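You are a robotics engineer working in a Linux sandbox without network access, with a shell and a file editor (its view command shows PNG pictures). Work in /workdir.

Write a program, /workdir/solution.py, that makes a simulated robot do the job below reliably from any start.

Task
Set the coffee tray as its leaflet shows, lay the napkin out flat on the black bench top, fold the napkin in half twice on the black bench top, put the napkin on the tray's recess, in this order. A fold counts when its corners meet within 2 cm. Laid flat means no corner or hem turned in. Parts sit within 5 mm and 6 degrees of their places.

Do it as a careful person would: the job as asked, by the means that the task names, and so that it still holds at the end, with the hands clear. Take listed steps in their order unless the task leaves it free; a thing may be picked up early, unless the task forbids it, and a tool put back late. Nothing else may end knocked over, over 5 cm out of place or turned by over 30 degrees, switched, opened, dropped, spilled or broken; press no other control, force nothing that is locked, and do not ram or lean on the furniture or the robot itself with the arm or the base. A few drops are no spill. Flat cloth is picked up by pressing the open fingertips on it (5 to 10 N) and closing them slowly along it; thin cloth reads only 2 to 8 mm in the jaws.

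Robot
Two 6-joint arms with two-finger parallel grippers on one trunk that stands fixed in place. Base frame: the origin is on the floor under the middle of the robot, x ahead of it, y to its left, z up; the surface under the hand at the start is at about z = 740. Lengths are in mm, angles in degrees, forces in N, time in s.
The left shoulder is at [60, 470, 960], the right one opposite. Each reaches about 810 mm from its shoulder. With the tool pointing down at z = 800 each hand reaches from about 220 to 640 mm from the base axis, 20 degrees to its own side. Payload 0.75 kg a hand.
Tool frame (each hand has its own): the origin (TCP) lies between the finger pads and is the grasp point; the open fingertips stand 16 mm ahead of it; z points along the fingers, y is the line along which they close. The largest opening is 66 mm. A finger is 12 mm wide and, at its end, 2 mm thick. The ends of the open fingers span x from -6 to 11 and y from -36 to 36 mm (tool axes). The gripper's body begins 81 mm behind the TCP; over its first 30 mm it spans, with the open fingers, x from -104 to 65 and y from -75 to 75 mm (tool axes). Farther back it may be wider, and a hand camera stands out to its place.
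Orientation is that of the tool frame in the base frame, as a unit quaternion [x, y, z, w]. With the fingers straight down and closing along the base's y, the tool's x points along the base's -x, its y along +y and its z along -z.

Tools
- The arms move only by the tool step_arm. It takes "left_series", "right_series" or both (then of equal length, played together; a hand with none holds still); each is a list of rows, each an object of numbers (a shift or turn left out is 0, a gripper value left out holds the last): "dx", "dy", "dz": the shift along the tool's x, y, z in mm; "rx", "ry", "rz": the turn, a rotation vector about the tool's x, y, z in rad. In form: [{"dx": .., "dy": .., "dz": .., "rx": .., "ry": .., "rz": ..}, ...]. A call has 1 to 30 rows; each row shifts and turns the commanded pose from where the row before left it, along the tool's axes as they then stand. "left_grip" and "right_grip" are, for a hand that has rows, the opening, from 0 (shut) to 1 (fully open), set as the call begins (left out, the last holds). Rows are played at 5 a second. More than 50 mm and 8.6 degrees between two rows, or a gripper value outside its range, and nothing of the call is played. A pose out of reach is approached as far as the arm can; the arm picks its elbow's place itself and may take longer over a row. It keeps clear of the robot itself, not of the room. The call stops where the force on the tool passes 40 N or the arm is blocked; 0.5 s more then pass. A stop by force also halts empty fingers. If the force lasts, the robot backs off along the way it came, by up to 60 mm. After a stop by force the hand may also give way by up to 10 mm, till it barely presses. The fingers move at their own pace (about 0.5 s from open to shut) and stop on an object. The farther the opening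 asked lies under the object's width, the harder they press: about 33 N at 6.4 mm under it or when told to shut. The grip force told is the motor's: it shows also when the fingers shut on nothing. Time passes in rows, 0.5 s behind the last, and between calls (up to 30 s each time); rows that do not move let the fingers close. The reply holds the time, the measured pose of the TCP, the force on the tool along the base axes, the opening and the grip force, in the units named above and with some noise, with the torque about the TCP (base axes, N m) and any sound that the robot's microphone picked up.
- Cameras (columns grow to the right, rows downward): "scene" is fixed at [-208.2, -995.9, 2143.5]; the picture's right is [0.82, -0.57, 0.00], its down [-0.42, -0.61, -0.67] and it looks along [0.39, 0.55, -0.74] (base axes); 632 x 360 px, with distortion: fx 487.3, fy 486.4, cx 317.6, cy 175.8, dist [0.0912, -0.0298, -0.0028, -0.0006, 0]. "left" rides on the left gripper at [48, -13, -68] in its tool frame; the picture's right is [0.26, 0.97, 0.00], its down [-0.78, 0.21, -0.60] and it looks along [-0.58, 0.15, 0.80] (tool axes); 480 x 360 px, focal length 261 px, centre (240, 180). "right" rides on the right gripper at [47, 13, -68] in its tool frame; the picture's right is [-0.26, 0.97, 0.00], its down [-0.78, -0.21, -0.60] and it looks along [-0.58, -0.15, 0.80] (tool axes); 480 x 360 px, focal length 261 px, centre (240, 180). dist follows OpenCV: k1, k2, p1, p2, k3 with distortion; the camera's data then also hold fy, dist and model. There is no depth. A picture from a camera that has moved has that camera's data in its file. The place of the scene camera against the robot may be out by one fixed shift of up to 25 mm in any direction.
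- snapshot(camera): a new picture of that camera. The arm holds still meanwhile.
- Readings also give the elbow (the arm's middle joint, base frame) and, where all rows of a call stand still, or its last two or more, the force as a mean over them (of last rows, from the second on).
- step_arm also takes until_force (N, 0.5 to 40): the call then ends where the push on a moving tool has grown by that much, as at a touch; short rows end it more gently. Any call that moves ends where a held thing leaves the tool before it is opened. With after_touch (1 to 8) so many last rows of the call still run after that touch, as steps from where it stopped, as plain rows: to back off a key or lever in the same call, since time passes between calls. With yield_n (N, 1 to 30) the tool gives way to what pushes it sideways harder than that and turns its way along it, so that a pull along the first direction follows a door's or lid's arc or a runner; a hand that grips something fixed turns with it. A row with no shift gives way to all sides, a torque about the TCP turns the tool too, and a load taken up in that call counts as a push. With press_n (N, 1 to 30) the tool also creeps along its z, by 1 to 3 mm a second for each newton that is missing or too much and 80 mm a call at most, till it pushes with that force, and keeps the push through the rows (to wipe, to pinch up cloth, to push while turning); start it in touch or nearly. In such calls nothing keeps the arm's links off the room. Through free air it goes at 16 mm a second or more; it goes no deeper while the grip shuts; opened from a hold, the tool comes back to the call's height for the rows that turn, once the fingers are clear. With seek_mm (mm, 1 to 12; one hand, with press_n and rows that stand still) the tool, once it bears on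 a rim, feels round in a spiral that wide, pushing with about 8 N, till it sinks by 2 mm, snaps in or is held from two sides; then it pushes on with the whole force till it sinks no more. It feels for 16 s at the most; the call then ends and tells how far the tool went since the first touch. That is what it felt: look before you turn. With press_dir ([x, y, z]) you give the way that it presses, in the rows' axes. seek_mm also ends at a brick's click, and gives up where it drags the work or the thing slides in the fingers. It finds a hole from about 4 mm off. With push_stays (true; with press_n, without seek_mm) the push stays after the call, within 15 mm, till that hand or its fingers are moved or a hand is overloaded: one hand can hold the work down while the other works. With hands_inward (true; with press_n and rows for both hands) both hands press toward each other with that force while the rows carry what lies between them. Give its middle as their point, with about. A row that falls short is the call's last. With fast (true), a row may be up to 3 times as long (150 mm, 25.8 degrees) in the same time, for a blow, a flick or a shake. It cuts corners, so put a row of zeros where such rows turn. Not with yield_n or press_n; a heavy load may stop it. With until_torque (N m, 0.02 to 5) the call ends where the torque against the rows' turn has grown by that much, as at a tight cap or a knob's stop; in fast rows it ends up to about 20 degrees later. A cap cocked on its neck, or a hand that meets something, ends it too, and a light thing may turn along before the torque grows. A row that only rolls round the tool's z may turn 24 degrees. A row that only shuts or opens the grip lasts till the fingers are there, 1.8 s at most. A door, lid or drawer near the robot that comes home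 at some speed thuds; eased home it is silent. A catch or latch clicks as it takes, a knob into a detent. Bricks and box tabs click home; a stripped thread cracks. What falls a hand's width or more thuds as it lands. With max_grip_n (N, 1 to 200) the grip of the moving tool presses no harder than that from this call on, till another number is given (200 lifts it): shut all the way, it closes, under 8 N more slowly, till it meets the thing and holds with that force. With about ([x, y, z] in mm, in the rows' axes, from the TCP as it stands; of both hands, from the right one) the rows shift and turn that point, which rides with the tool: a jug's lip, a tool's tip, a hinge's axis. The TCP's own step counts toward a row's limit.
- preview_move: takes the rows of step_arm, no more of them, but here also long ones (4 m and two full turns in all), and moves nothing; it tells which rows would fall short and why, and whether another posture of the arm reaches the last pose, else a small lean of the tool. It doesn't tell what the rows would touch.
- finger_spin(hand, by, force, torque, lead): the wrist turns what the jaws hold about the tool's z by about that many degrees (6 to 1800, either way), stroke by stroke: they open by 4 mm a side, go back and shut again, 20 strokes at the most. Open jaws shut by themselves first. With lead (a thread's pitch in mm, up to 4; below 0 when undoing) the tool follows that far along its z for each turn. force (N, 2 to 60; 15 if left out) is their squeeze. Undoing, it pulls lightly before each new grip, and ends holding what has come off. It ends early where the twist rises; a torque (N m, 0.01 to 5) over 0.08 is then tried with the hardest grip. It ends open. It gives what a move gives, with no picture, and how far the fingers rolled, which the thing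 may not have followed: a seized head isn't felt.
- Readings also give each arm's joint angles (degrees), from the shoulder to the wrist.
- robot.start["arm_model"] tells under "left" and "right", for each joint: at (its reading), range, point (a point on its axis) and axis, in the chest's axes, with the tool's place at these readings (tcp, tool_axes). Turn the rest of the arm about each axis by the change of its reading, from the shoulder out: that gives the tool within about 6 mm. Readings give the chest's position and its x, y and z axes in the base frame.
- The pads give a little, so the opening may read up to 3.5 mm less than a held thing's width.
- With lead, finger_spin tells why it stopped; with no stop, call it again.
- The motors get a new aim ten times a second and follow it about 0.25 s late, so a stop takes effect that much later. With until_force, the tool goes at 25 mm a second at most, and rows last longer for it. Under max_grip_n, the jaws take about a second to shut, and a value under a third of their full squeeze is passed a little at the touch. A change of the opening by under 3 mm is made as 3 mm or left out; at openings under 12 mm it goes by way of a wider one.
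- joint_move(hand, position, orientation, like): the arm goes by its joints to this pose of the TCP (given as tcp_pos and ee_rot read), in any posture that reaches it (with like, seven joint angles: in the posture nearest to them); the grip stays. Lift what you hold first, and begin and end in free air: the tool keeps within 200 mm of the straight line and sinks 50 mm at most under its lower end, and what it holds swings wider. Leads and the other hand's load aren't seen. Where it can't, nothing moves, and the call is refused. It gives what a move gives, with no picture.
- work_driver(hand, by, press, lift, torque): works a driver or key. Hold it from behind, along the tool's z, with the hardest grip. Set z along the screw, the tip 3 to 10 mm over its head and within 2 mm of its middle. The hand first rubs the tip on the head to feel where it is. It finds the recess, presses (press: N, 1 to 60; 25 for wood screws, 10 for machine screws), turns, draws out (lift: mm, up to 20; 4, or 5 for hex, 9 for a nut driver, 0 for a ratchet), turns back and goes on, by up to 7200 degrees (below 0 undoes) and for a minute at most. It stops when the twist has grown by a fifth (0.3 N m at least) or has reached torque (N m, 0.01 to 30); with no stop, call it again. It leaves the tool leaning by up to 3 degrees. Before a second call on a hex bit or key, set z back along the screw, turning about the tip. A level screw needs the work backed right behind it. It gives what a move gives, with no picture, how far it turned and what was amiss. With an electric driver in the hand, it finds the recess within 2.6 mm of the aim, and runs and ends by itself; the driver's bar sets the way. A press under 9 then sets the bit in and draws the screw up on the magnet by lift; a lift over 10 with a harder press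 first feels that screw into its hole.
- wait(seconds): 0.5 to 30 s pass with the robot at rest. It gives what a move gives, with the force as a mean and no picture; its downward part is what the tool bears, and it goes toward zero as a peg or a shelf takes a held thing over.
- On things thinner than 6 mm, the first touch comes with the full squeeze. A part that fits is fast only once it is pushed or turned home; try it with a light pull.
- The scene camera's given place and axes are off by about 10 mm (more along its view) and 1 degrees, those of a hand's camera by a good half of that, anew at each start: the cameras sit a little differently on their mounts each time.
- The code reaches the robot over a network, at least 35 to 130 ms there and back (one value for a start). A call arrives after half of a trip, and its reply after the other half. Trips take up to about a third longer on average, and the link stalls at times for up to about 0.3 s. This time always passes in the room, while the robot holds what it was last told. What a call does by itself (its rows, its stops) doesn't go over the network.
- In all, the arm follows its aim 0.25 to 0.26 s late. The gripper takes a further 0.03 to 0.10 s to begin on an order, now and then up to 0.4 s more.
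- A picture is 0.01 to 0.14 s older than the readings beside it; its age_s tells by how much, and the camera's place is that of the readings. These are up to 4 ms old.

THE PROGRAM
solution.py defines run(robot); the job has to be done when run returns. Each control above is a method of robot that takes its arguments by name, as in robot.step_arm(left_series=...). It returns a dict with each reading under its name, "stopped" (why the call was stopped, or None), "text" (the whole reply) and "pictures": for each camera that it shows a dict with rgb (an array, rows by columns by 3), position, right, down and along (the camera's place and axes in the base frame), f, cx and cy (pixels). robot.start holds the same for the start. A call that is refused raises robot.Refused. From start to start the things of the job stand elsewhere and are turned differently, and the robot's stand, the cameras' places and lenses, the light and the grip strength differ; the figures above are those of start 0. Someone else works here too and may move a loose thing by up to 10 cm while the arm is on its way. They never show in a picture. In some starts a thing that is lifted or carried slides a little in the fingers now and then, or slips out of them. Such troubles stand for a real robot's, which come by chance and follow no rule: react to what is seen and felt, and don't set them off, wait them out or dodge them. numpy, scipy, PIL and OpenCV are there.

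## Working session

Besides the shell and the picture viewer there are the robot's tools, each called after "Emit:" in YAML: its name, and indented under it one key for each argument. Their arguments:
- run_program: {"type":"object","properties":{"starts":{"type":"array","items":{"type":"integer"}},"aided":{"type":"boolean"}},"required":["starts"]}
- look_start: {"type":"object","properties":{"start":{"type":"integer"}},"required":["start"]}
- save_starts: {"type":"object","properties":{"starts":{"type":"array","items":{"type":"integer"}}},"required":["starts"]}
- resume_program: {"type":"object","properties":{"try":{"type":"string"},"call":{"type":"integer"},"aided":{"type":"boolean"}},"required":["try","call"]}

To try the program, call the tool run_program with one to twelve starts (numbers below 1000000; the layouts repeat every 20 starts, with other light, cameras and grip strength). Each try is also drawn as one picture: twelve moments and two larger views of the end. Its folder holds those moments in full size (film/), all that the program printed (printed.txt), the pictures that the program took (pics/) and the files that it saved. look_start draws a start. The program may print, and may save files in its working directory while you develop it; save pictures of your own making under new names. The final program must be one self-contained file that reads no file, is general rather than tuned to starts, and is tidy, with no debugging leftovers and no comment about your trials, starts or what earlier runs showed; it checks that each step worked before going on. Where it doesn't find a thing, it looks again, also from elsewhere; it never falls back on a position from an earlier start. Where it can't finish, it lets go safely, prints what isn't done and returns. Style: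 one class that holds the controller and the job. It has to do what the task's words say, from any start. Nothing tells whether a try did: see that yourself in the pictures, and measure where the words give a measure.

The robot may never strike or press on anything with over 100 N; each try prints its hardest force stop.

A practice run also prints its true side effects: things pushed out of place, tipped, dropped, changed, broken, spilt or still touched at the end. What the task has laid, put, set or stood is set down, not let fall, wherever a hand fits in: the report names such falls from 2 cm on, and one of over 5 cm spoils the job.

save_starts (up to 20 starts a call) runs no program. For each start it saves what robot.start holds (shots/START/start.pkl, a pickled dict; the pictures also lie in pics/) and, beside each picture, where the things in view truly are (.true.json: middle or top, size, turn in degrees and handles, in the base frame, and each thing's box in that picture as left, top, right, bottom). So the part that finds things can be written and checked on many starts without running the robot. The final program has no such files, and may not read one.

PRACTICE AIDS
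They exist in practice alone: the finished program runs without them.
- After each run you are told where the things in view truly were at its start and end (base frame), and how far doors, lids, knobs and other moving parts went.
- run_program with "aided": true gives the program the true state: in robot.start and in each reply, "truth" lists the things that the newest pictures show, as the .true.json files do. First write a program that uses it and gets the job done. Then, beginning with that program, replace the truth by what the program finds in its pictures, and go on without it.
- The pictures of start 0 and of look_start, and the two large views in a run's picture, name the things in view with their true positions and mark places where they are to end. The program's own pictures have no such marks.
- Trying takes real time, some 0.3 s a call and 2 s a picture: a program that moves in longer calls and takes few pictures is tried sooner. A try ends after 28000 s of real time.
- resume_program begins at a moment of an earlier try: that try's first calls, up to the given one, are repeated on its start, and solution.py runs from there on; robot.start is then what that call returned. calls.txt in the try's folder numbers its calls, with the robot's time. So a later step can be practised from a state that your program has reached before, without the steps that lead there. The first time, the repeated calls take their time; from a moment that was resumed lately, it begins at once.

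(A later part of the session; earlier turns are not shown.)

```bash
cd /workdir; cat src/70_fold.py src/80_dev.py src/90_run.py; cat exp/n1.py; cat exp/common.py
```

```text
    # ---------------------------------------------------------------- folding

    def middle_line(self, outline):
        """The places at which the right and the left hand pinch the line midway between the near and the far hem."""
        frame = self.frame_of(outline)
        deep, across = frame.axes @ (outline.points - frame.middle).T
        hems = [np.polyfit(across[on], deep[on], 1) for side in (-1, 1) for on in [(side * deep > 90) & (np.abs(across) < 120)]]
        middle = np.mean(hems, 0)
        ends = across[np.abs(deep - np.polyval(middle, across)) < 15]
        return np.array([frame.middle + [np.polyval(middle, end), end] @ frame.axes for end in (ends.min() + 30, ends.max() - 30)])

    def present(self, outline, hold_of, goal):
        """Shifts and turns the flat napkin until the right hand reaches its hold; gives the outline then, or None.

        `hold_of` gives an outline's hold and the pleat's bearing there, and `goal` is where the napkin's middle then lies.
        """
        for attempt in range(5):
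            point, inward = hold_of(outline)
            pose = self.pinch_pose("right", point, inward)
            if pose and abs(wrap(pose[0] - inward, 180)) < 7 + 3 * attempt and outline.share > 0.93:
                return outline
            shift, veer = goal - outline.middle, wrap(self.bench[2] - 3 - bearing(self.frame_of(outline).axes[0]))
            self.log("present", shift.round(), round(veer), "%.2f" % outline.share) #DEV
            if outline.share < 0.93 or not self.shift_napkin(outline, shift, veer):
                return None
            outline = self.survey_napkin()
        return None

    def fold_by_middle(self, outline):
        """Folds the napkin in half: lifted by its middle line, its halves hang side by side and are laid down together."""
        def hold_of(outline):
            right, left = self.middle_line(outline)
            return right, bearing(left - right)

        outline = self.present(outline, hold_of, self.on_bench(152, 168))
        if not outline:
            return False
        holds = dict(zip(("right", "left"), self.middle_line(outline)))
        line, spacing = bearing(holds["left"] - holds["right"]), length(holds["left"] - holds["right"]) + 3
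        self.use("right")
        self.log("MIDLINE", (np.array(list(holds.values())) - self.on_bench(0, 0))[:, :2].round().tolist()); self.mark("mid%d" % self.robot.n) #DEV
        if not (all(self.press_on(hand, point, line, 47, 8, either_way=False) for hand, point in holds.items()) and self.gather(SIDE)):
            self.ease_off([hand for hand in SIDE if self.tip(hand)[2] < BENCH_Z + 20], 47)
            return False
        self.tell("held", self.on_bench(0, 0)) #DEV
        stroke = ((255, 165), (215, 124), (65, 15), (40, 8))
        ways = {hand: [(point + 110 * UP, line), (point + 170 * UP, line),
                       *[(self.on_bench(u, 50 + spacing * (hand == "left"), z), 90) for u, z in stroke]] for hand, point in holds.items()}
        self.carry({hand: way[:3] for hand, way in ways.items()}, rest=2)
        self.tell("hang", self.on_bench(0, 0)); self.log("tips", *[(self.tip(h) - self.on_bench(0, 0)).round() for h in holds], *self.gap.values()) #DEV
        self.carry({hand: way[3:] for hand, way in ways.items()}, rest=2)
        self.tell("down", self.on_bench(0, 0)); self.log("tips", *[(self.tip(h) - self.on_bench(0, 0)).round() for h in holds], *self.gap.values()) #DEV
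        held = all(map(self.holds_cloth, SIDE))
        for hand in SIDE:
            self.let_go(hand)
        return held

    def lower_corners(self):
        """The left and right corner that lie on the bench under the held half, as the left hand sees them; or None."""
        held, corners = self.tip("left"), []
        for heading, lean, outward in ((-110, 8, 135), (-58, -27, 225)):
            self.pivot("left", spin(lean * direction(-15)) @ tool_axes(heading))
            self.heading["left"] = heading
            outline = self.napkin_outline([self.napkin_view(self.snap("left"))], reach_over=15.0)
            if outline is None:
                return None
            ahead = np.where(outline.points[:, 0] < held[0] - 50, outline.points @ direction(outward), -np.inf)
            index = int(ahead.argmax())
            self.draw("laid", outline, marks=[outline.points[index]]) #DEV
            if not outline.sighted[(index + np.arange(-8, 9)) % len(ahead)].all():
                return None
            corners.append(outline.points[index] + 2 * direction(outward))
        self.tell("view", self.on_bench(0, 0)); self.log("lower", (np.array(corners) - self.on_bench(0, 0))[:, :2].round().tolist(), round(length(corners[0] - corners[1]))) #DEV
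        return corners

    def fold_by_corners(self, outline, spacing=250.0):
        """Folds the napkin in half: held by its near corners, it is laid down half way and turned back over itself."""
        def hold_of(outline):
            frame = self.frame_of(outline)
            return frame.tips[0] - 28 * frame.outward[0], bearing(-frame.outward[0])

        outline = self.present(outline, hold_of, self.on_bench(150, 165))
        if not (outline and self.take_two_corners(outline, 90)):
            return False
        for attempt, splay in enumerate((45.0, 25.0, 60.0)):
            stroke = ((50, 200), (0, 305), (0, 300), (0, 295), (50, 240), (165, 125))
            if not self.hoist(spacing, [(u, self.home()[1], z, 90.0) for u, z in stroke], (-splay, splay - 180)):
                return False
            corners = self.lower_corners()
            if corners and abs(length(corners[0] - corners[1]) - NAPKIN) < 18 + 5 * attempt:
                break
        else:
            corners = None
        self.mark("view%d" % self.robot.n) #DEV
        if corners is None:
            self.lay_down(1, spacing)
            return False
        middle, line = np.mean(corners, 0), bearing(corners[0] - corners[1])
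        for stroke, step in ((((125, 115), (100, 92), (75, 70)), 26.0), (((60, 58), (45, 45), (32, 20), (27, 7)), 14.0)):
            self.carry({hand: [(middle + back * direction(line - 90) - side * spacing / 2 * direction(line) + z * UP,
                                line - 90 + 45 * side) for back, z in stroke] for hand, side in SIDE.items()}, step, rest=2)
        self.tell("down", self.on_bench(0, 0)) #DEV
        held = all(map(self.holds_cloth, SIDE))
        self.ease_off(SIDE)
        return held

    def folded_to(self, outline, size):
        """Whether an outline is a clean rectangle of this size."""
        frame = self.frame_of(outline)
        missing = length(frame.corners - frame.tips)
        self.log("SHAPE", frame.size.round(), missing.round(), "fill %.3f" % (outline.share * NAPKIN ** 2 / frame.size.prod()), "turn", round(bearing(frame.axes[0])), "true", self.corner_gaps()) #DEV
        return bool(np.all(np.abs(frame.size - size) < 14) and missing.max() < 22)

    # ---------------------------------------------------------------- holding the napkin by its left end

    def steer(self, hand, point, shift, twist):
        """Shifts and turns the folded napkin under the open fingertips, which press on it about `point`."""
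        outward, shares = bearing(point + shift / 2 - self.shoulder(hand)), np.linspace(0, 1, 2 + int(length(shift) / 10 + abs(twist) / 7))
        for tilt, aside in itertools.product(sorted(range(-30, 45, 3), key=abs), (0, -25, 25, -50, 50)):
            turns = [tool_axes(outward + aside + twist * (share - 0.5), tilt) for share in shares]
            poses = [(point + share * shift - axes @ TIP, axes) for share, axes in zip(shares, turns)]
            if all(self.reaches(hand, *pose, 3) for pose in poses) and all(self.clearance(*pose, 44, (), True) > 6 for pose in (poses[0], poses[-1])):
                self.touch_down(hand, point, turns[0], 44, 5.0)
                self.log("steer", hand, tilt, aside, (self.tip(hand) - point).round(1), self.reply[hand + "_ft_force"]) #DEV
                sunk = (self.tip(hand) - point)[2] * UP
                path = [self.joints_for(hand, position + sunk, axes) for position, axes in poses]
                self.follow({hand: [q + self.give(hand, q, -5.0 * UP) for q in path]}, rest=1)
                self.line_to(hand, self.pose(hand)[0] + 45 * UP)
                self.heading[hand] = outward + aside + twist / 2
                return True
        return False

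    def overhang(self, outline, out, quarters=0):
        """Brings the napkin, turned by so many quarters, to stand `out` over the bench's left edge; gives its outline then, or None."""
        for attempt in range(4):
            frame = self.frame_of(outline)
            size, twist = np.roll(frame.size, quarters), 90 * quarters + self.bench[2] - bearing(frame.axes[0])
            u, v = self.bench_place(frame.middle)
            goal = self.on_bench(np.clip(u, size[0] / 2 + 20, size[0] / 2 + 45), EDGE + out - size[1] / 2)
            self.log("END", round(u), round(v + size[1] / 2), frame.size.round(), round(bearing(frame.axes[0]), 1)) #DEV
            if np.all(np.abs(goal - frame.middle)[:2] < [20, 5 + attempt]) and abs(twist) < 7:
                return outline
            lead = (size[1] / 2 - 50 - out) * direction(90 + self.bench[2])
            point = frame.middle + turn("z", -twist) @ lead
            if not self.steer("left", point + 3 * UP, goal + lead - point, twist):
                return None
            outline, quarters = self.folded_outline(goal, size.max()), 0
            if length(self.frame_of(outline).size - size) > 25:
                return None
        return None

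    def lead_tips(self, marks, way, step=18.0, **options):
        """Leads the left hand's fingertips through marks, with the jaws closing across the bearing `way`.

        A mark is a point and the angle by which the fingers lean toward the tray, or as near to that as reach allows.
        """
        path, start = [], self.pose("left")
        for tip, lean in marks:
            leans = sorted(np.arange(-40.0, 90.0, 2.0), key=lambda angle: abs(angle - lean))
            poses = [(tip - axes @ TIP, axes) for angle in leans for axes in [self.end_axes(way, angle)]]
            goal = next((pose for pose in poses if self.reaches("left", *pose, 4)), poses[0])
            path += self.straight("left", start, goal, step)
            start = goal
        return self.follow({"left": path}, **options) and start

    @staticmethod
    def end_axes(way, lean):
        return turn("z", way) @ turn("x", -lean) @ tool_axes(0)

    def take_end(self, place, way):
        """Shuts the left hand's jaws on both faces of the overhanging end, in line with `place`; gives the hold, or None."""
        axes, left = self.end_axes(way, 76), direction(way + 90)
        for margin in (5.0, 8.0):
            hold = at_height(place + (EDGE + margin - self.bench_place(place)[1]) * left, BENCH_Z + 2)
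            if length(self.tip("left") - hold) > 70:
                self.swing_to("left", hold + 75 * left + 85 * UP, axes, gap=56)
            self.lead_tips([(hold + 50 * left, 76), (hold + 6 * left, 76)], way, gap=56, rest=2)
            self.settle("left", hold - axes @ TIP, axes, TIP, within=(1.5, 2.0, 1.5), tries=3)
            hold = self.tip("left")
            self.set_gap("left", 0, max_grip_n=200)
            self.log("end hold", self.gap["left"], self.bench_place(hold).round(1), self.reply["left_ft_force"]); self.tell("end", self.on_bench(0, 0)) #DEV
            if 0.5 < self.gap["left"] < 12:
                return hold
            self.set_gap("left", 56)
        self.lead_tips([(hold + 50 * left, 76), (hold + 50 * left + 90 * UP, 76)], way)
        return None

    def set_end_down(self, tip, lean, way):
        """Brings the held end to its place, lets it go and draws the fingers away; tells whether it was still held."""
        pose = self.lead_tips([(tip, lean)], way, step=10, rest=2)
        if pose:
            self.settle("left", *pose, TIP, within=(1.2, 1.5, 1.5), tries=4)
        held = self.holds_cloth("left")
        self.log("end down", self.gap["left"], (self.tip("left") - tip).round(1)); self.tell("down", self.on_bench(0, 0)) #DEV
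        self.set_gap("left", 24)
        position, axes = self.pose("left")
        self.line_to("left", position - 50 * axes[:, 2], step=10)
        return held

    def fold_from_left(self, outline):
        """Folds the strip in half: its overhanging left end is turned over onto the right one, far corner on far corner."""
        frame = self.frame_of(outline)
        deep, across = frame.axes @ (outline.points - frame.middle).T
        (away, left), way, half = frame.axes, bearing(frame.axes[0]), frame.size / 2
        far = [np.percentile(deep[(side * across > half[1] - 45) & (deep > half[0] - 25)], 85) for side in (-1, 1)]
        ends = [np.median(across[(side * across > half[1] - 30) & (np.abs(deep - half[0] + 40) < 22)]) for side in (-1, 1)]
        hold = self.take_end(frame.middle + 10 * away, way)
        if hold is None:
            return False
        deep, across = frame.axes @ (hold - frame.middle)
        goal = frame.middle + [deep + far[0] - far[1], sum(ends) - across + 14] @ frame.axes
        self.log("FOLD2", np.round(far), np.round(ends), self.bench_place(goal).round()) #DEV
        arc = ((0.94, 50, 70), (0.74, 110, 50), (0.5, 120, 25), (0.27, 105, 0), (0.09, 65, -20), (0.01, 35, -30))
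        self.lead_tips([(at_height(goal + share * (hold - goal), BENCH_Z + z), lean) for share, z, lean in arc], way, rest=1)
        return self.set_end_down(goal + 12 * UP, -30, way)

    def fold_twice(self, outline):
        """Folds the flat napkin twice; gives its outline then, or None where a fold has gone amiss."""
        by_middle = self.pinch_pose("right", self.on_bench(152, 50), 90) is not None
        if not (self.fold_by_middle(outline) if by_middle else self.fold_by_corners(outline)):
            return None
        self.put_down()
        self.mark("f1_%d" % self.robot.n) #DEV
        outline = self.folded_outline(self.on_bench(105, 170), NAPKIN)
        outline = self.folded_to(outline, (NAPKIN / 2, NAPKIN)) and self.overhang(outline, 26)
        if not (outline and self.fold_from_left(outline)):
            return None
        self.mark("f2_%d" % self.robot.n) #DEV
        outline = self.folded_outline(outline.middle - NAPKIN / 4 * self.frame_of(outline).axes[1], NAPKIN / 2)
        return outline if self.folded_to(outline, NAPKIN / 2) else None

    # ---------------------------------------------------------------- the napkin's way to the tray

    def lift_to_recess(self, outline):
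        """Takes the folded napkin by its overhanging hems, and lays it as far into the recess as it hangs straight."""
        frame = self.frame_of(outline)
        hold = self.take_end(frame.middle + self.P.du * frame.axes[0], bearing(frame.axes[0]))
        if hold is None:
            return
        deep, across = frame.axes @ (hold - frame.middle)
        way, hang = self.estimate[TRAY_POSE][2], across + frame.size[1] / 2
        left, axes = direction(way + 90), self.end_axes(way, self.P.lean)
        stroke = hang * np.array([z * UP - back * left for back, z in
                                  ((0.86, 1.15), (0.84, 0.98), (0.68, 0.85), (0.42, 0.62), (0.2, 0.36), (0.06, 0.2))])
        for short in np.arange(0.0, 130.0, 5.0):
            goal = self.on_tray([RECESS_U - 4 + deep, across + short, RECESS_Z])
            if self.reaches("left", goal + stroke[0] - axes @ TIP, axes, 4):
                break
        self.lead_tips([(hold + 60 * UP - 25 * left, 50), (hold + 120 * UP - 70 * left, 15), (hold + 170 * UP - 140 * left, 0),
                        (goal + stroke[0] + 20 * UP + 70 * left, 0), (goal + stroke[0], 0)], way, step=22, rest=4)
        self.log("over", short, self.gap["left"], self.bench_place(self.tip("left")).round()); self.tell("over", self.on_bench(0, 0)); self.peek("over", "left") #DEV
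        self.lead_tips(list(zip(goal + stroke[1:], (0, 0, 15, 30, 40))), way, step=12, rest=1)
        self.tell("laying", self.on_bench(0, 0)) #DEV
        self.set_end_down(goal + (13 if short < 25 else 20) * UP, 45, way)

    def put_in_recess(self, outline):
        """Brings the folded napkin to the middle of the recess; tells whether it lies there, still folded."""
        middle, quarters = self.on_tray([RECESS_U, 0.0, RECESS_Z]), 1
        for attempt in range(6):
            frame = self.frame_of(outline)
            off, twist = self.to_tray(frame.middle)[:2] - [RECESS_U, 0.0], self.estimate[TRAY_POSE][2] - bearing(frame.axes[0])
            self.log("OFF", off.round(), round(twist)) #DEV
            if np.all(np.abs(off) < [11 + attempt, 18 + attempt]) and abs(twist) < 7 + attempt:
                return self.folded_to(outline, NAPKIN / 2)
            if off[1] > TRAY_HALF[1] + 60:
                outline, quarters = self.folded_to(outline, NAPKIN / 2) and self.overhang(outline, self.P.out, quarters), 0
                if not outline:
                    return False
                self.mark("out%d" % self.robot.n) #DEV
                self.lift_to_recess(outline)
            else:
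                lead = np.clip(off[1] - 45, 0, 55) * frame.axes[1]
                point = at_height(frame.middle - lead, RECESS_Z)
                self.steer("right", point + 5 * UP, middle - turn("z", twist) @ lead - point, twist)
            outline = self.folded_outline(middle + 20 * direction(90), NAPKIN / 2, "right")
        return False

    def do_napkin(self):
        """Lays the napkin flat, folds it and puts it on the tray, beginning anew where a step goes amiss."""
        for attempt in range(5):
            self.done = [step for step in self.done if step in PARTS]
            outline = self.lay_flat(attempt > 0)
            self.done.append("flat")
            self.mark("flat%d" % self.robot.n) #DEV
            outline = self.fold_twice(outline)
            if outline:
                self.done.append("folded")
                if self.put_in_recess(outline):
                    self.done.append("placed")
                    return
        raise self.Trouble("the napkin's folds did not come out")

    # ---------------------------------------------------------------- the whole job

    def leave(self):
        """Sets down whatever the hands still hold, and takes them clear."""
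        for hand in SIDE:
            if 15 < self.gap[hand] < OPENING - 4 and self.reply[hand + "_gripper_force"] > 5:
                self.line_to(hand, at_height(self.pose(hand)[0], BENCH_Z + 15), step=6, until_force=12)
                self.release(hand, OPENING)
        if self.estimate[TRAY_POSE].any():
            self.put_down()
        self.park("left")

    def work(self):
        """Does the job, and prints how it stands."""
        try:
            self.locate_tray()
            for hand in SIDE:
                self.calibrate_arm(hand)
                self.park(hand)
            self.set_tray()
            self.do_napkin()
        except (self.Trouble, self.robot.Refused) as trouble:
            print("Stopped:", trouble)
        self.leave()
        steps = {**{name: "setting the " + name for name in PARTS}, "flat": "laying the napkin flat",
                 "folded": "folding the napkin", "placed": "putting the napkin on the recess"}
        undone = [words for step, words in steps.items() if step not in self.done]
        print("Not done: %s." % ", ".join(undone) if undone else "The tray is set, and the folded napkin lies on its recess.")
    def log(self, *a): #DEV
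        print("%6.1f #%d" % (self.reply.get("time_s", 0), getattr(self.robot, "n", 0)), *a, file=open("log.txt", "a")) #DEV
    def peek(self, tag, camera="scene"): #DEV
        r = self.robot.snapshot(camera=camera) #DEV
        cv2.imwrite("peek_%03d_%s.png" % (self.robot.n, tag), np.asarray(r["pictures"][camera]["rgb"])[..., ::-1]) #DEV
        for t in r.get("truth") or []: #DEV
            if t["name"] == "napkin": self.log("TRUTH", tag, np.array(t["own_corners"]).astype(int).tolist(), t["lies_open"], t["top_z"]) #DEV
    def mark(self, tag, **extra): #DEV
        save(self, self.robot, tag, **extra) #DEV
    def draw(self, tag, outline, corners=(), marks=()): #DEV
        im, grid = self.picture #DEV
        im = np.where(im[..., 1:2] > 0, self.mosaic[..., ::-1] * 1.3, 0).clip(0, 255).astype(np.uint8).copy() #DEV
        px = lambda p: tuple(int(round(v)) for v in (self.to_tray(p) - self.to_tray(grid[0, 0]))[1::-1]) #DEV
        for p, s in zip(outline.points[::3], outline.sighted[::3]) if outline else (): cv2.circle(im, px(p), 0, (0, 255, 0) if s else (255, 0, 255)) #DEV
        for k in corners: #DEV
            cv2.line(im, px(k.tip), px(k.tip + 22 * k.inward), (255, 255, 0)) #DEV
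            cv2.putText(im, "%d %d/%d" % (k.angle, *k.runs), px(k.tip), 0, 0.45, (255, 255, 255)) #DEV
        for p in marks: cv2.circle(im, px(p), 3, (255, 0, 0), -1) #DEV
        cv2.imwrite("map_%03d_%s.png" % (self.robot.n, tag), im) #DEV
    def truth(self, name="napkin"): #DEV
        return next((t for t in self.reply.get("truth") or [] if name in t["name"]), None) #DEV
    def tell(self, tag, origin=(0, 0, 0)): #DEV
        t = self.truth() #DEV
        if t: self.log("TRUTH", tag, (np.array(t["own_corners"]) - origin).astype(int).tolist(), t["lies_open"], t["top_z"]) #DEV
    def true_part(self, name): #DEV
        LONG = dict(glass='small water glass', dish='brass candle dish', pumpkin='mini pumpkin', pot='red sugar pot', jug='little cream jug', saucer='little saucer', cup='green coffee cup', lid='wooden sugar lid', candle='night light candle') #DEV
        t, tray = self.truth(LONG[name]), self.truth("oak coffee tray") #DEV
        if tray: self.true_tray = tray #DEV
        if not t or not hasattr(self, "true_tray"): return None #DEV
        yaw = t["yaw"] + {"jug": 180, "pumpkin": 90}.get(name, 0) #DEV
        c = np.array([*t["centre"][:2], t["foot_top_z"][0]]) - (8.5 * direction(yaw) if name == "cup" else 0) #DEV
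        ty = wrap(self.true_tray["yaw"], 90) #DEV
        return self.on_tray(self.to_tray(c, [*self.true_tray["centre"][:2], ty])), yaw - ty + self.estimate[36], t["tilt"] #DEV
    def miss_of(self, part): #DEV
        t = self.true_part(part.name) #DEV
        return t and "%s y%s t%d" % ((t[0] - part.foot).round(1), "" if part.yaw is None else round(wrap(t[1] - part.yaw, PARTS[part.name].period)), t[2]) #DEV
    def check_parts(self): #DEV
        for n, p in self.parts.items(): #DEV
            t = self.true_part(n) #DEV
            if t and (length(t[0] - p.foot) > 4.5 or t[2] > 3): self.log("!! OFF", n, self.miss_of(p)) #DEV
    def corner_gaps(self): #DEV
        t = self.truth() #DEV
        if t: C = np.array(t["own_corners"]); return sorted(round(length(C[k] - C[k - 1])) for k in range(4)) + [round(length(C[k] - C[k + 2])) for k in (0, 1)] #DEV
    def draw_air(self, view, grid, rows, columns): #DEV
        im = self.from_above(view, view.rgb, grid)[..., ::-1].clip(0, 255).astype(np.uint8).copy(); m = np.zeros(im.shape[:2], np.uint8); m[rows, columns] = 1 #DEV
        cv2.drawContours(im, cv2.findContours(m, cv2.RETR_EXTERNAL, cv2.CHAIN_APPROX_NONE)[0], -1, (0, 255, 0)); cv2.imwrite("air_%03d_low.png" % self.robot.n, im) #DEV


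def run(robot):
    CoffeeTrayJob(robot).work()
exec(open('/workdir/exp/common.py').read())
class Budget(Exception): pass
LIMIT=[150]
_lift=CoffeeTrayJob.lift_napkin
def lift(J,o,*a):
    if J.robot.n>LIMIT[0]: raise Budget()
    return _lift(J,o,*a)
CoffeeTrayJob.lift_napkin=lift
_ft=CoffeeTrayJob.folded_to
def ft(J,o,size):
    ok=_ft(J,o,size); g=J.corner_gaps(); J.log('VERDICT',ok)
    return ok if g is None else g[1]<30 if np.ndim(size) else max(g)<40
CoffeeTrayJob.folded_to=ft
def run(robot):
    import traceback,os
    J,x=begin(robot); J.fold_gap=47; J.log('TY',x.ty)
    if os.environ.get('DRY')and os.environ.get('AIR'):
        CoffeeTrayJob.smooth_out=lambda J,o:(o,False); low=CoffeeTrayJob.lowest_corner
        CoffeeTrayJob.lowest_corner=lambda J:(low(J),J.tip('left')+[20,10,-350])[1]
    elif os.environ.get('DRY'):
        CoffeeTrayJob.folded_to=lambda J,o,s:(_ft(J,o,s),True)[1]; CoffeeTrayJob.smooth_out=lambda J,o:(o,True)
    try: J.do_napkin(); J.log('RESULT done')
    except Budget: J.log('RESULT budget')
    except Exception: J.log('RESULT',traceback.format_exc()[-600:])
    J.leave()
class X:
    def __init__(s,J,robot): s.J=J; s.robot=robot; s.ty=round((J.estimate[35]+72)/100)*100-72
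    def W(s,p):
        "truth -> calibrated world"
        return s.J.on_tray(np.array(p,float)-[460,s.ty,0])
    def tc(s): return s.W(s.J.truth()['own_corners'])
    def uv(s,tag):
        J=s.J; o=J.on_bench(0,0); t=J.truth(); J.log(tag,(s.tc()-o).round().astype(int).tolist(),t['lies_open'],t['top_z']-740,'tips',[(J.tip(h)-o).round().astype(int).tolist() for h in('right','left')],[J.gap[h] for h in('right','left')])
def begin(robot):
    "calibrated job with virtual parts"
    import os,json
    robot=Rec(robot)
    if os.environ.get('DRY'):
        J,_=restore(CoffeeTrayJob,robot,*os.environ['DRY'].split())
        return J,X(J,robot)
    key=lambda s:'%.0f %.0f %.0f'%tuple(np.round(s['pictures']['scene']['position']))
    known=json.load(open('/workdir/dev/cal.json'))
    if key(robot.start) in known:
        J,_=restore(CoffeeTrayJob,robot,known[key(robot.start)],'cal'); J.note(robot.start); J.command=dict(J.reading); J.adrift=set(SIDE); J.heading={}
        J.park('right')
    else:
        J=CoffeeTrayJob(robot); J.locate_tray()
        for h in SIDE: J.calibrate_arm(h); J.park(h)
        J.done=list(PARTS); J.parts={n:J.place_of(n) for n in PARTS}; J.mark('cal')
    return J,X(J,robot)
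def variant():
    import os
    L=open('/workdir/dev/queue.txt').read().split('\n')
    if not os.environ.get('DRY'): open('/workdir/dev/queue.txt','w').write('\n'.join(L[1:]))
    return L[0].split()
def spread4(x,tag):
    C=x.tc(); x.uv(tag); x.J.log(tag,'SPREAD',round(max(length(a-b) for a in C for b in C)))
def resumed(robot,cands):
    "restore the checkpoint whose readings match robot.start"
    import os,pickle
    robot=Rec(robot)
    if os.environ.get('DRY'): return restore(CoffeeTrayJob,robot,*os.environ['DRY'].split())[0]
    def off(c):
        st=pickle.load(open('/workdir/runs/%s/ck_%s.pkl'%c,'rb'))[0]
        return sum(length(st['reading'][h][0]-robot.start[h+'_tcp_pos']) for h in SIDE)
    c=min(cands,key=off); print(c,round(off(c),1))
    return restore(CoffeeTrayJob,robot,*c)[0]
```

```bash
cd /workdir; cat dev/f.sh; ls runs | tail -60 | tr '\n' ' '; echo; for r in runs/095_*; do echo "== $r"; grep -E "faults|TRUTH survey|DRAG|UNTUCK|MIDLINE|SHAPE" $r/log.txt | cut -c1-170 | awk '/TRUTH survey/{s=$0;next} /faults/{split(s,a,"\\]\\]"); n=split(a[1],b,"\\[\\["); print $2,$4,$5,$6,$7,$8,$9,$10,$11,$12,$13,$14,$15,$16,$17,$18,$19,$20,$21,"|",b[2],a[2];next} /DRAG/{print "   drag",$4,$5;next} {print "  ",$3,$4,$5,$6}' | head -30; done | cut -c1-200 | head -190
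```

```text
#!/bin/bash
# f.sh pattern RUN... : terse lines
p=$1; shift
for r in "$@"; do for d in /workdir/runs/${r}_*; do echo "== $(basename $d)"; grep -hE "$p" $d/log.txt | grep -v CHECKPOINT | sed -E 's/^ *[0-9.]+ //;s/, /,/g;s/np.float64//g;s/np.int64//g;s/([1-9][0-9]*\.[0-9])[0-9]*/\1/g;s/(\b0\.[0-9][0-9])[0-9]*/\1/g;s/\.0\b//g;s/tips \[\[[-0-9]+,-3[0-9]+,2[0-9]+\],/L[/' | cut -c1-${W:-150}; done; done
091_start3 091_start4 091_start5 091_start7 092_start0 092_start1 092_start13 092_start2 092_start3 092_start4 092_start5 092_start7 093_start0 093_start1 093_start13 093_start2 093_start3 093_start4 093_start5 093_start7 094_start0 094_start1 094_start10 094_start11 094_start12 094_start2 094_start3 094_start4 094_start5 094_start6 094_start7 094_start9 095_start0 095_start1 095_start10 095_start11 095_start12 095_start2 095_start3 095_start4 095_start5 095_start6 095_start7 095_start9 096_start2 097_start2 098_start2 099_start2 100_start2 101_start2 102_start2 103_start2 104_start2 105_start2 106_start2 107_start2 108_start2 109_start2 110_start2 111_start3 
== runs/095_start0
#73 0.90 [1.1 0.3 0.4 0.3] [253. 283. 289. 275.] [0. 2. 0. 2.] [371. 405.]    | 289, 5, 1], [28, 36, 10], [22, 317, 5], [305, 291, 13  0.9 780.0
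   drag 0 0
#84 0.95 [2.5 0.4 0.3 0.5] [259. 260. 293. 294.] [0. 8. 0. 0.] [380. 401.]    | 271, 1, 1], [-25, 6, 7], [-6, 295, 7], [280, 272, 14  0.96 754.0
   drag 0 2
#95 0.99 [2.5 0.2 0.5 0.5] [292. 288. 294. 287.] [0. 2. 0. 0.] [412. 409.]    | 288, 5, 1], [-5, 27, 8], [13, 315, 7], [305, 299, 4  0.99 748.0
   UNTUCK 0 7 
#111 0.79 [0.6 0.8 0.5 0.4] [219. 283. 293. 225.] [28. 0. 0. 0.] [325. 385.]    | 253, 0, 1], [40, 71, 10], [-8, 292, 5], [284, 285, 5  0.79 771.0
   drag 0 2
#122 0.98 [0.4 0.3 0.6 0.5] [284. 293. 294. 280.] [4. 1. 0. 0.] [403. 411.]    | 325, 43, 1], [41, 69, 8], [49, 351, 7], [342, 337, 3  0.97 754.0
   MIDLINE [[154.0, 54.0], [171.0,
   SHAPE [151. 309.] [15.
   SHAPE [153. 157.] [
   SHAPE [249. 143.] [
   SHAPE [343. 144.] [
   SHAPE [356. 144.] [
   SHAPE [357. 143.] [
   SHAPE [358. 145.] [
== runs/095_start1
#87 0.94 [0.5 0.4 0.2 0.3] [275. 291. 288. 279.] [0. 0. 0. 1.] [408. 393.]    | 26, 44, 21], [-1, 322, 11], [280, 361, 10], [300, 69, 1  0.94 765.0
   drag 1 1
#99 0.98 [0.5 0.4 0.2 0.3] [287. 297. 290. 288.] [0. 0. 2. 0.] [417. 404.]    | 32, 31, 9], [11, 316, 12], [296, 346, 10], [319, 54, 1  0.98 752.0
   MIDLINE [[171.0, 67.0], [155.0,
   SHAPE [149. 317.] [21.
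   SHAPE [149. 164.] [24.
   SHAPE [405. 275.] [
== runs/095_start10
#172 0.89 [1. 2.3 0.6 0.7] [285. 271. 277. 272.] [0. 0. 4. 8.] [398. 383.]    | 285, 380, 1], [298, 107, 21], [29, 71, 4], [7, 345, 7  0.89 765.0
   drag 1 1
#185 0.96 [0.4 1.1 0.8 0.5] [294. 273. 286. 290.] [0. 3. 2. 2.] [410. 398.]    | 340, 342, 1], [349, 68, 16], [73, 28, 1], [52, 319, 5  0.95 764.0
   drag 2 2
#197 0.95 [0.5 0.9 0.6 0.4] [292. 275. 288. 288.] [0. 6. 3. 2.] [417. 391.]    | 354, 362, 1], [358, 84, 15], [85, 40, 1], [64, 330, 6  0.94 763.0
   drag 3 3
#210 0.98 [0.4 3.2 0.4 0.2] [287. 273. 294. 292.] [0. 0. 1. 3.] [417. 393.]    | 332, 378, 1], [334, 102, 21], [65, 54, 1], [39, 348, 3  0.97 761.0
   UNTUCK 1 27 
#227 0.94 [0.3 1.1 0.7 0.2] [287. 265. 290. 292.] [0. 5. 0. 1.] [409. 393.]    | 340, 368, 1], [347, 99, 13], [81, 48, 1], [49, 342, 4  0.93 761.0
   drag 1 1
#242 0.97 [0.4 0.7 0.6 0.2] [292. 277. 293. 291.] [0. 6. 1. 2.] [414. 401.]    | 378, 346, 1], [386, 69, 11], [108, 29, 1], [85, 322, 4  0.95 760.0
   drag 0 0
#255 0.97 [0.4 0.9 0.6 0.2] [292. 279. 289. 293.] [0. 0. 1. 2.] [417. 398.]    | 367, 335, 1], [373, 57, 14], [95, 16, 1], [78, 310, 5  0.95 761.0
   MIDLINE [[150.0, 58.0], [164.0,
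   SHAPE [151. 304.] [
   SHAPE [159. 156.] [
== runs/095_start11
#171 0.94 [0.5 0.9 2.3 0.4] [277. 298. 269. 288.] [6. 0. 0. 4.] [387. 413.]    | 17, 329, 5], [2, 41, 1], [272, 18, 13], [286, 282, 1  0.94 756.0
   drag 2 2
#184 0.98 [0.4 0.6 2.5 0.4] [294. 290. 276. 288.] [0. 0. 0. 3.] [397. 414.]    | 43, 352, 6], [8, 66, 1], [297, 34, 13], [308, 300, 1  0.98 753.0
   drag 2 2
#195 0.98 [0.4 0.5 1.7 0.4] [294. 272. 298. 287.] [0. 4. 0. 3.] [400. 413.]    | 75, 377, 6], [36, 91, 1], [325, 56, 13], [338, 322, 1  0.97 753.0
   drag 0 0
#206 0.99 [0.4 0.5 1.8 0.4] [296. 274. 294. 289.] [1. 2. 0. 2.] [402. 414.]    | 56, 363, 6], [16, 75, 1], [307, 42, 13], [324, 308, 1  0.98 753.0
   drag 1 1
#218 0.97 [0.4 0.5 1.9 0.4] [301. 302. 265. 285.] [1. 0. 2. 3.] [392. 422.]    | 73, 339, 5], [38, 55, 1], [329, 14, 11], [332, 283, 3  0.97 751.0
   drag 2 2
#229 0.99 [0.4 0.6 2.5 0.4] [297. 280. 293. 289.] [0. 2. 0. 2.] [402. 417.]    | 95, 356, 6], [53, 70, 1], [343, 29, 11], [359, 296, 1  0.98 752.0
   drag 3 3
#241 0.97 [0.4 0.6 1.4 0.2] [291. 270. 299. 290.] [3. 4. 0. 4.] [393. 420.]    | 73, 390, 4], [35, 102, 1], [320, 58, 11], [335, 321, 1  0.97 752.0
   UNTUCK 0 12 
#253 0.95 [0.4 0.5 1.6 0.3] [287. 275. 297. 277.] [2. 3. 0. 7.] [391. 413.]    | 65, 378, 5], [31, 103, 1], [311, 53, 11], [332, 321, 1  0.95 752.0
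   drag 0 0
#265 0.99 [0.3 0.6 2.2 0.3] [296. 302. 267. 290.] [2. 0. 2. 2.] [400. 416.]    | 34, 357, 5], [-8, 69, 1], [281, 29, 11], [301, 296, 1  0.98 752.0
== runs/095_start12
#86 0.83 [1.2 0.6 0.3 0.4] [272. 283. 266. 257.] [ 0. 0. 22. 7.] [387. 375.]   | 282, 331, 1], [303, 45, 1], [30, 34, 1], [17, 292, 4  0.84 771.0
   drag 3 3
#98 0.95 [0.4 0.7 0.3 0.3] [285. 282. 288. 285.] [0. 2. 0. 5.] [410. 396.]    | 258, 361, 1], [271, 77, 1], [-12, 51, 9], [-31, 336, 3  0.95 750.0
   drag 1 1
#110 0.96 [0.5 0.5 0.4 0.4] [290. 288. 285. 282.] [0. 1. 0. 5.] [409. 400.]    | 274, 347, 1], [295, 58, 1], [5, 35, 7], [-11, 317, 5  0.96 749.0
   MIDLINE [[154.0, 54.0], [150.0,
   SHAPE [150. 303.] [3.
   SHAPE [153. 179.] [20.
   SHAPE [413. 249.] [
== runs/095_start2
#104 0.94 [0.3 0.6 0.3 1.2] [277. 287. 283. 280.] [0. 0. 0. 1.] [404. 393.]    | 13, 63, 1], [-4, 342, 2], [283, 368, 3], [291, 80, 1  0.95 754.0
   drag 3 1
#119 0.96 [0.5 0.5 0.3 0.5] [284. 286. 289. 281.] [0. 0. 1. 3.] [405. 401.]    | 51, 30, 1], [30, 310, 9], [320, 337, 2], [337, 48, 1  0.97 752.0
   MIDLINE [[198.0, 60.0], [184.0,
   SHAPE [151. 307.] [
   SHAPE [157. 171.] [11.
== runs/095_start3
#94 0.94 [0.4 2.1 0.3 0. ] [280. 268. 289. 277.] [0. 0. 0. 1.] [403. 385.]   | 293, 364, 1], [277, 93, 19], [13, 70, 19], [2, 346, 10  0.93 761.0
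   drag 1 1
#105 0.97 [0.5 1.9 0.2 0.1] [287. 275. 290. 282.] [0. 0. 0. 0.] [409. 393.]    | 339, 325, 1], [322, 53, 19], [50, 33, 1], [46, 316, 8  0.95 759.0
   drag 1 3
#120 0.97 [0.5 1.9 0.2 0.2] [281. 275. 293. 289.] [0. 0. 0. 1.] [409. 396.]    | 329, 336, 1], [311, 66, 19], [41, 41, 1], [33, 330, 4  0.96 759.0
   UNTUCK 1 21 
#137 0.94 [0.5 1.9 0.3 0.2] [278. 261. 293. 287.] [0. 2. 0. 0.] [401. 390.]    | 335, 326, 1], [317, 64, 19], [57, 33, 1], [40, 321, 4  0.94 759.0
   drag 1 1
#152 0.98 [0.5 1.7 0.3 0.2] [284. 281. 293. 284.] [0. 0. 0. 1.] [407. 401.]    | 376, 297, 1], [357, 26, 19], [83, 10, 1], [80, 296, 5  0.97 759.0
   drag 0 2
#166 0.93 [0.6 1. 0.5 0.2] [278. 284. 279. 283.] [0. 2. 3. 0.] [404. 391.]    | 393, 321, 1], [376, 54, 19], [109, 39, 1], [113, 323, 6  0.93 759.0
   drag 0 0
#182 0.96 [0.5 1. 0.5 0.1] [288. 276. 284. 289.] [0. 0. 1. 1.] [408. 395.]    | 391, 315, 1], [375, 52, 19], [100, 27, 1], [101, 317, 6  0.96 759.0
   MIDLINE [[158.0, 55.0], [171.0,
   SHAPE [148. 303.] [
== runs/095_start4
== runs/095_start5
#80 0.92 [0.7 0.4 2.3 0.5] [283. 286. 283. 288.] [ 3. 8. 18. 1.] [412. 394.]   | 307, 376, 1], [317, 88, 5], [37, 62, 1], [25, 350, 4  0.93 755.0
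   drag 2 0
#92 0.94 [0.4 0.4 2.5 0.5] [295. 281. 285. 290.] [ 0. 17. 30. 3.] [418. 396.]   | 298, 365, 1], [316, 83, 5], [25, 46, 1], [13, 336, 4  0.94 750.0
   drag 2 0
#104 0.95 [0.4 0.4 1.9 0.5] [294. 283. 285. 292.] [1. 4. 1. 3.] [418. 397.]    | 280, 348, 1], [301, 65, 5], [11, 25, 1], [-3, 316, 4  0.94 749.0
   drag 2 2
#115 0.96 [0.4 0.4 0.4 0.4] [288. 291. 289. 290.] [3. 2. 1. 2.] [420. 398.]    | 294, 365, 1], [309, 74, 5], [25, 39, 2], [4, 328, 5  0.95 748.0
   MIDLINE [[163.0, 90.0], [151.0,
   SHAPE [150. 305.] [
   SHAPE [156. 157.] [5.
   SHAPE [155. 152.] [
   SHAPE [154. 153.] [
== runs/095_start6
#75 0.92 [0.6 0.3 0.8 0.4] [274. 288. 283. 286.] [0. 6. 0. 2.] [405. 395.]    | 17, 320, 7], [23, 32, 1], [284, 37, 1], [301, 321, 8  0.92 751.0
   drag 1 1
#87 0.92 [0.6 0.5 0.7 0.5] [276. 287. 284. 288.] [ 1. 12. 0. 1.] [403. 399.]   | 32, 302, 7], [41, 14, 1], [305, 21, 1], [317, 302, 9  0.92 752.0
   drag 2 2
#99 0.94 [0.5 0.3 1. 0.5] [271. 294. 296. 288.] [1. 9. 0. 2.] [416. 396.]    | 49, 321, 7], [64, 33, 1], [322, 46, 1], [337, 329, 17  0.93 757.0
   drag 3 3
#112 0.94 [0.6 0.3 0.9 0.2] [273. 291. 297. 293.] [ 1. 10. 0. 2.] [412. 403.]   | 31, 342, 4], [48, 49, 1], [309, 60, 1], [324, 342, 14  0.93 754.0
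   drag 0 0
#124 0.94 [0.5 0.4 0.9 0.2] [277. 292. 295. 293.] [ 1. 10. 0. 3.] [414. 403.]   | 19, 325, 5], [33, 32, 1], [297, 45, 1], [308, 327, 17  0.94 757.0
   UNTUCK 1 16 
#144 0.76 [0.5 1.1 0.8 0.2] [253. 179. 297. 295.] [ 5. 11. 0. 0.] [374. 338.]   | 24, 319, 3], [75, 27, 1], [306, 132, 14], [317, 299, 14  0.75 774.0
   drag 1 1
#156 0.84 [0.4 1.8 0.6 0.2] [261. 246. 295. 292.] [18. 11. 0. 0.] [395. 377.]    | 115, 315, 4], [80, 23, 1], [339, 9, 8], [392, 237, 21  0.84 768.0
   drag 1 3
#168 0.87 [0.5 2.3 0.9 0.2] [269. 270. 295. 294.] [21. 14. 0. 0.] [395. 401.]    | 96, 346, 4], [60, 52, 1], [320, 19, 9], [378, 267, 15  0.86 765.0
   drag 1 3
#181 0.88 [0.5 2.3 1. 0.3] [254. 276. 299. 294.] [17. 10. 0. 0.] [398. 395.]    | 81, 368, 5], [44, 74, 1], [301, 34, 1], [364, 291, 15  0.88 763.0
== runs/095_start7
#83 0.97 [0.2 0.3 0.7 0.4] [288. 290. 286. 293.] [0. 0. 1. 3.] [412. 406.]    | 24, 67, 1], [14, 358, 6], [301, 376, 1], [314, 83, 1  0.97 749.0
   MIDLINE [[174.0, 104.0], [164.0,
   SHAPE [150. 306.] [
   SHAPE [154. 168.] [11.
#195 0.95 [0.2 2.3 0.4 0.7] [261. 291. 276. 284.] [0. 0. 0. 0.] [412. 373.]    | 38, 37, 1], [12, 306, 1], [278, 374, 4], [288, 107, 3  0.95 748.0
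   drag 1 1
#206 0.96 [0.3 2.3 0.4 0.9] [257. 296. 276. 277.] [0. 0. 0. 0.] [408. 374.]    | 89, 0, 1], [64, 261, 1], [329, 333, 5], [345, 68, 4  0.96 751.0
   drag 1 3
#221 0.97 [0.2 2.1 0.4 0.8] [264. 293. 279. 291.] [0. 0. 0. 0.] [415. 382.]    | 56, 20, 1], [20, 295, 1], [289, 365, 5], [308, 99, 3  0.97 749.0
   UNTUCK 1 26 
#240 0.75 [0.2 2.5 0.4 1.1] [221. 193. 278. 290.] [0. 0. 0. 0.] [381. 291.]    | 101, 9, 1], [46, 280, 1], [317, 324, 5], [247, 130, 4  0.75 771.0
   drag 1 1
#254 0.84 [0.3 2.5 0.3 1.1] [251. 251. 265. 274.] [0. 0. 0. 0.] [391. 343.]    | 120, 0, 1], [120, 260, 1], [387, 292, 4], [359, 67, 4  0.85 764.0
   drag 1 3
#268 0.95 [0.3 1.1 0.3 0.8] [264. 288. 279. 292.] [4. 0. 0. 0.] [409. 385.]    | 84, 26, 1], [76, 304, 1], [351, 337, 5], [337, 76, 1  0.95 754.0
   drag 0 0
#279 0.95 [0.2 2.5 0.4 1. ] [276. 267. 277. 294.] [0. 0. 0. 0.] [413. 372.]   | 71, 10, 2], [69, 291, 1], [341, 325, 5], [329, 71, 4  0.95 756.0
   drag 1 3
#294 0.97 [0.2 1.5 0.4 1. ] [273. 284. 281. 295.] [0. 0. 0. 0.] [413. 387.]   | 39, 40, 2], [31, 321, 1], [307, 358, 5], [298, 88, 1  0.96 752.0
   drag 1 1
#309 0.97 [0.3 2.1 0.3 1.2] [265. 290. 278. 289.] [0. 0. 0. 0.] [411. 382.]    | 84, 0, 1], [75, 275, 1], [348, 318, 5], [344, 53, 3  0.96 748.0
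== runs/095_start9
#152 0.74 [3.2 0.5 0.8 0.5] [226. 286. 267. 247.] [20. 0. 0. 28.] [366. 358.]    | 11, 37, 1], [15, 281, 12], [286, 280, 2], [226, 0, 12  0.74 782.0
   drag 0 2
#165 0.84 [3.2 0.3 0.4 0.4] [270. 294. 287. 247.] [ 9. 1. 0. 27.] [405. 370.]   | 9, 46, 1], [29, 294, 10], [318, 309, 2], [272, 23, 11  0.84 763.0
   drag 0 0
#176 0.81 [2.5 0.5 0.5 0.4] [257. 290. 276. 243.] [ 5. 2. 0. 10.] [388. 363.]   | -24, 13, 3], [2, 259, 11], [279, 287, 2], [254, 6, 11  0.82 758.0
   UNTUCK 0 12 
#193 0.66 [2.1 0.2 0.4 0.4] [209. 289. 278. 176.] [25. 0. 0. 39.] [340. 321.]    | 13, 54, 10], [-7, 226, 11], [271, 281, 2], [214, -1, 11  0.66 778.0
   drag 0 2
#207 0.81 [2.1 1.4 0.3 0.5] [264. 293. 284. 232.] [ 6. 1. 0. 29.] [393. 364.]   | 20, 64, 11], [39, 299, 12], [325, 323, 2], [282, 36, 11  0.81 764.0
```

```bash
cd /workdir; grep -h "SHAPE" runs/09[3-9]_*/log.txt runs/10[6-9]_*/log.txt runs/110_*/log.txt | sed -E 's/^ *[0-9.]+ #[0-9]+ //; s/\. / /g; s/\.\]/]/g; s/ +/ /g' | awk '{print}' | sort -t'[' -k2,2 | awk 'length($0)<140' | grep -vE "SHAPE \[(2|3|4)" | head -70; cat src/40_room.py | head -75
```

```text
SHAPE [ 72 153] [36 18 17 16] fill 0.582 turn 15 true [3, 26, 35, 39, 38, 37]
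SHAPE [135 149] [51 8 18 10] fill 0.720 turn 34 true [6, 19, 21, 27, 32, 46]
SHAPE [140 301] [ 4 8 7 11] fill 0.936 turn -1 true [10, 14, 283, 289, 292, 298]
SHAPE [141 312] [ 7 15 15 18] fill 0.908 turn 0 true [16, 25, 267, 283, 292, 308]
SHAPE [146 161] [23 4 14 6] fill 0.885 turn -2 true [9, 10, 15, 15, 16, 16]
SHAPE [146 308] [ 9 7 13 3] fill 0.906 turn -3 true [21, 23, 281, 288, 288, 295]
SHAPE [148 151] [ 7 13 3 3] fill 0.939 turn -1 true [10, 11, 13, 18, 19, 24]
SHAPE [148 155] [ 7 10 5 5] fill 0.922 turn -1 true [10, 11, 13, 18, 19, 23]
SHAPE [148 155] [ 8 9 11 7] fill 0.935 turn 3 true [3, 9, 11, 15, 9, 10]
SHAPE [148 303] [ 3 15 8 21] fill 0.941 turn 1 true [31, 37, 271, 276, 295, 251]
SHAPE [149 164] [24 9 5 9] fill 0.905 turn 2 true [8, 9, 25, 31, 14, 26]
SHAPE [149 317] [21 23 6 13] fill 0.931 turn 0 true [22, 28, 293, 293, 311, 275]
SHAPE [150 303] [3 8 7 1] fill 0.951 turn -1 true [7, 8, 288, 293, 295, 286]
SHAPE [150 304] [7 3 2 5] fill 0.961 turn -5 true [7, 17, 282, 285, 293, 295]
SHAPE [150 305] [ 3 12 3 5] fill 0.950 turn 0 true [10, 16, 290, 296, 305, 281]
SHAPE [150 306] [ 4 10 6 4] fill 0.948 turn -2 true [4, 11, 294, 295, 297, 291]
SHAPE [151 304] [ 4 15 5 5] fill 0.946 turn 0 true [7, 27, 283, 297, 304, 276]
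SHAPE [151 306] [27 13 12 24] fill 0.868 turn -9 true [26, 41, 223, 245, 260, 280]
SHAPE [151 307] [ 3 19 4 3] fill 0.939 turn -1 true [7, 11, 289, 290, 294, 286]
SHAPE [151 307] [ 3 19 4 3] fill 0.941 turn -1 true [7, 11, 289, 290, 294, 286]
SHAPE [151 307] [ 3 19 4 3] fill 0.941 turn -1 true [7, 11, 289, 290, 294, 286]
SHAPE [151 307] [ 3 19 4 3] fill 0.941 turn -1 true [7, 11, 289, 290, 294, 286]
SHAPE [151 309] [15 19 5 5] fill 0.958 turn -2 true [14, 23, 291, 294, 306, 279]
SHAPE [152 153] [11 16 15 5] fill 0.890 turn -1 true [16, 21, 30, 36, 41, 34]
SHAPE [152 309] [ 9 9 9 10] fill 0.935 turn 2 true [9, 23, 283, 283, 296, 297]
SHAPE [153 157] [ 6 7 4 10] fill 0.957 turn -1 true [7, 8, 20, 23, 11, 24]
SHAPE [153 160] [6 5 2 7] fill 0.923 turn 0 true [7, 9, 13, 15, 16, 20]
SHAPE [153 179] [20 13 20 22] fill 0.866 turn -1 true [16, 18, 27, 34, 35, 7]
SHAPE [154 153] [ 5 9 13 10] fill 0.909 turn 3 true [5, 11, 13, 20, 23, 7]
SHAPE [154 168] [11 6 7 8] fill 0.911 turn 4 true [9, 20, 36, 40, 11, 43]
SHAPE [155 152] [ 4 12 15 10] fill 0.900 turn 3 true [6, 10, 13, 17, 21, 8]
SHAPE [156 157] [5 9 6 7] fill 0.925 turn 0 true [7, 8, 33, 33, 12, 28]
SHAPE [157 155] [ 7 15 7 3] fill 0.908 turn -2 true [10, 11, 13, 18, 17, 10]
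SHAPE [157 171] [11 6 25 13] fill 0.896 turn -1 true [15, 21, 28, 31, 42, 11]
SHAPE [158 154] [ 8 12 9 2] fill 0.907 turn -1 true [11, 13, 14, 19, 19, 10]
SHAPE [159 149] [ 8 15 5 3] fill 0.917 turn -3 true [9, 12, 12, 15, 12, 8]
SHAPE [159 149] [ 8 15 5 3] fill 0.917 turn -3 true [9, 12, 12, 15, 12, 8]
SHAPE [159 151] [ 5 18 6 4] fill 0.913 turn -1 true [9, 10, 12, 15, 9, 8]
SHAPE [159 151] [ 5 18 6 4] fill 0.913 turn -1 true [9, 10, 12, 15, 9, 8]
SHAPE [159 156] [ 8 7 12 3] fill 0.922 turn -2 true [5, 11, 48, 53, 16, 49]
SHAPE [164 173] [30 19 18 22] fill 0.826 turn -13 true [24, 35, 36, 56, 59, 80]
SHAPE [165 245] [ 3 65 57 60] fill 0.639 turn -4 true [26, 97, 103, 137, 154, 156]
SHAPE [190 254] [85 6 4 96] fill 0.601 turn -13 true [12, 105, 116, 123, 131, 194]

    # ---------------------------------------------------------------- keeping clear

    @staticmethod
    def skin(corners, pitch):
        """Points on the faces of a six-sided piece, given by its corners in the order of `box_corners`."""
        cube = corners.reshape(2, 2, 2, 3)
        counts = [int(length(np.diff(cube, axis=k)).max() / pitch) + 2 for k in range(3)]
        shares = np.stack(np.meshgrid(*[np.linspace(0, 1, n) for n in counts], indexing="ij"), -1).reshape(-1, 3)
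        shares = shares[np.any((shares == 0) | (shares == 1), 1)]
        a, b, c = (np.stack([1 - share, share], 1) for share in shares.T)
        return np.einsum("ni,nj,nk,ijkl->nl", a, b, c, cube)

    def gripper_skin(self, gap):
        """Points on the gripper's surface in the tool frame: those of the fingers, and those of the body."""
        key = round(gap)
        if key not in self.skins:
            self.skins[key] = (np.vstack([self.skin(piece, 7.0) for piece in self.finger_pieces(key)]),
                               np.vstack([self.skin(box_corners(*box), 14.0) for box in BODY_BOXES]))
        return self.skins[key]

    def room_around(self, points, spared=(), tray=True):
        """Least distance of these points from the fixtures, the tray and all parts but the spared ones."""
        if not self.estimate[TRAY_POSE].any():
            return np.inf
        u, v, z = self.to_tray(points, self.bench).T
        room = min((WALL_U - u).min(), np.maximum(v - CLUTTER_V, z - CLUTTER_Z).min(),
                   *(np.maximum(0.89 * (foot - u) + 0.45 * (z - BENCH_Z), side * (end - v)).min() for foot, end, side in LEAFLETS))
        if tray:
            local = self.to_tray(points)
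            rim = np.where(local[:, 0] > PLATE_U + 3, PLATE_Z, RIM_Z)
            room = min(room, np.maximum((np.abs(local[:, :2]) - TRAY_HALF).max(1), z - rim).min())
        for name, part in self.parts.items():
            if name not in spared:
                room = min(room, self.distance_to(self.posts(part), points))
        return room

    def clearance(self, position, axes, gap, spared=(), over_tray=False):
        """Room around the gripper; its fingers may come near the spared parts, the bench and, if so told, the tray."""
        fingers, body = (position + points @ axes.T for points in self.gripper_skin(gap))
        return min(self.room_around(fingers, spared, not over_tray), self.room_around(body), body[:, 2].min() - BENCH_Z)

    def room_beside(self, hand, position, axes):
        """Distance of a gripper at this pose from the other gripper, its wrist included."""
        other = OTHER[hand]
        there, there_axes = self.pose(other)
        if length(position - 120 * axes[:, 2] - there + 120 * there_axes[:, 2]) > 380:
            return np.inf
        points = (position + np.vstack(self.gripper_skin(OPENING)) @ axes.T - there) @ there_axes
        boxes = [(piece.min(0), piece.max(0)) for piece in self.finger_pieces(self.gap[other])] + list(BODY_BOXES)
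        return min(length(np.maximum(np.maximum(low - points, points - high), 0)).min() for low, high in boxes)

    @staticmethod
    def posts(part):
        """Upright cylinders that hold a part, each as x, y, radius and top."""
        spec = PARTS[part.name]
        posts = [[*part.foot[:2], spec.radius, part.foot[2] + spec.height]]
        if spec.lug and part.yaw is None:
            posts[0][2] = sum(spec.lug)
        elif spec.lug:
            posts.append([*(part.foot + spec.lug[0] * direction(part.yaw))[:2], spec.lug[1], posts[0][3]])
        return np.array(posts)

    @staticmethod
    def distance_to(posts, points):
        return min(np.maximum(np.hypot(points[:, 0] - x, points[:, 1] - y) - radius, points[:, 2] - top).min()
                   for x, y, radius, top in posts)

    def part_hull(self, part):
        """Points around a part."""
        ring = direction(np.arange(0, 360, 30))
        return np.vstack([[x, y, z] + 1.04 * radius * ring for x, y, radius, top in self.posts(part)
                          for z in (part.foot[2], top)])
```

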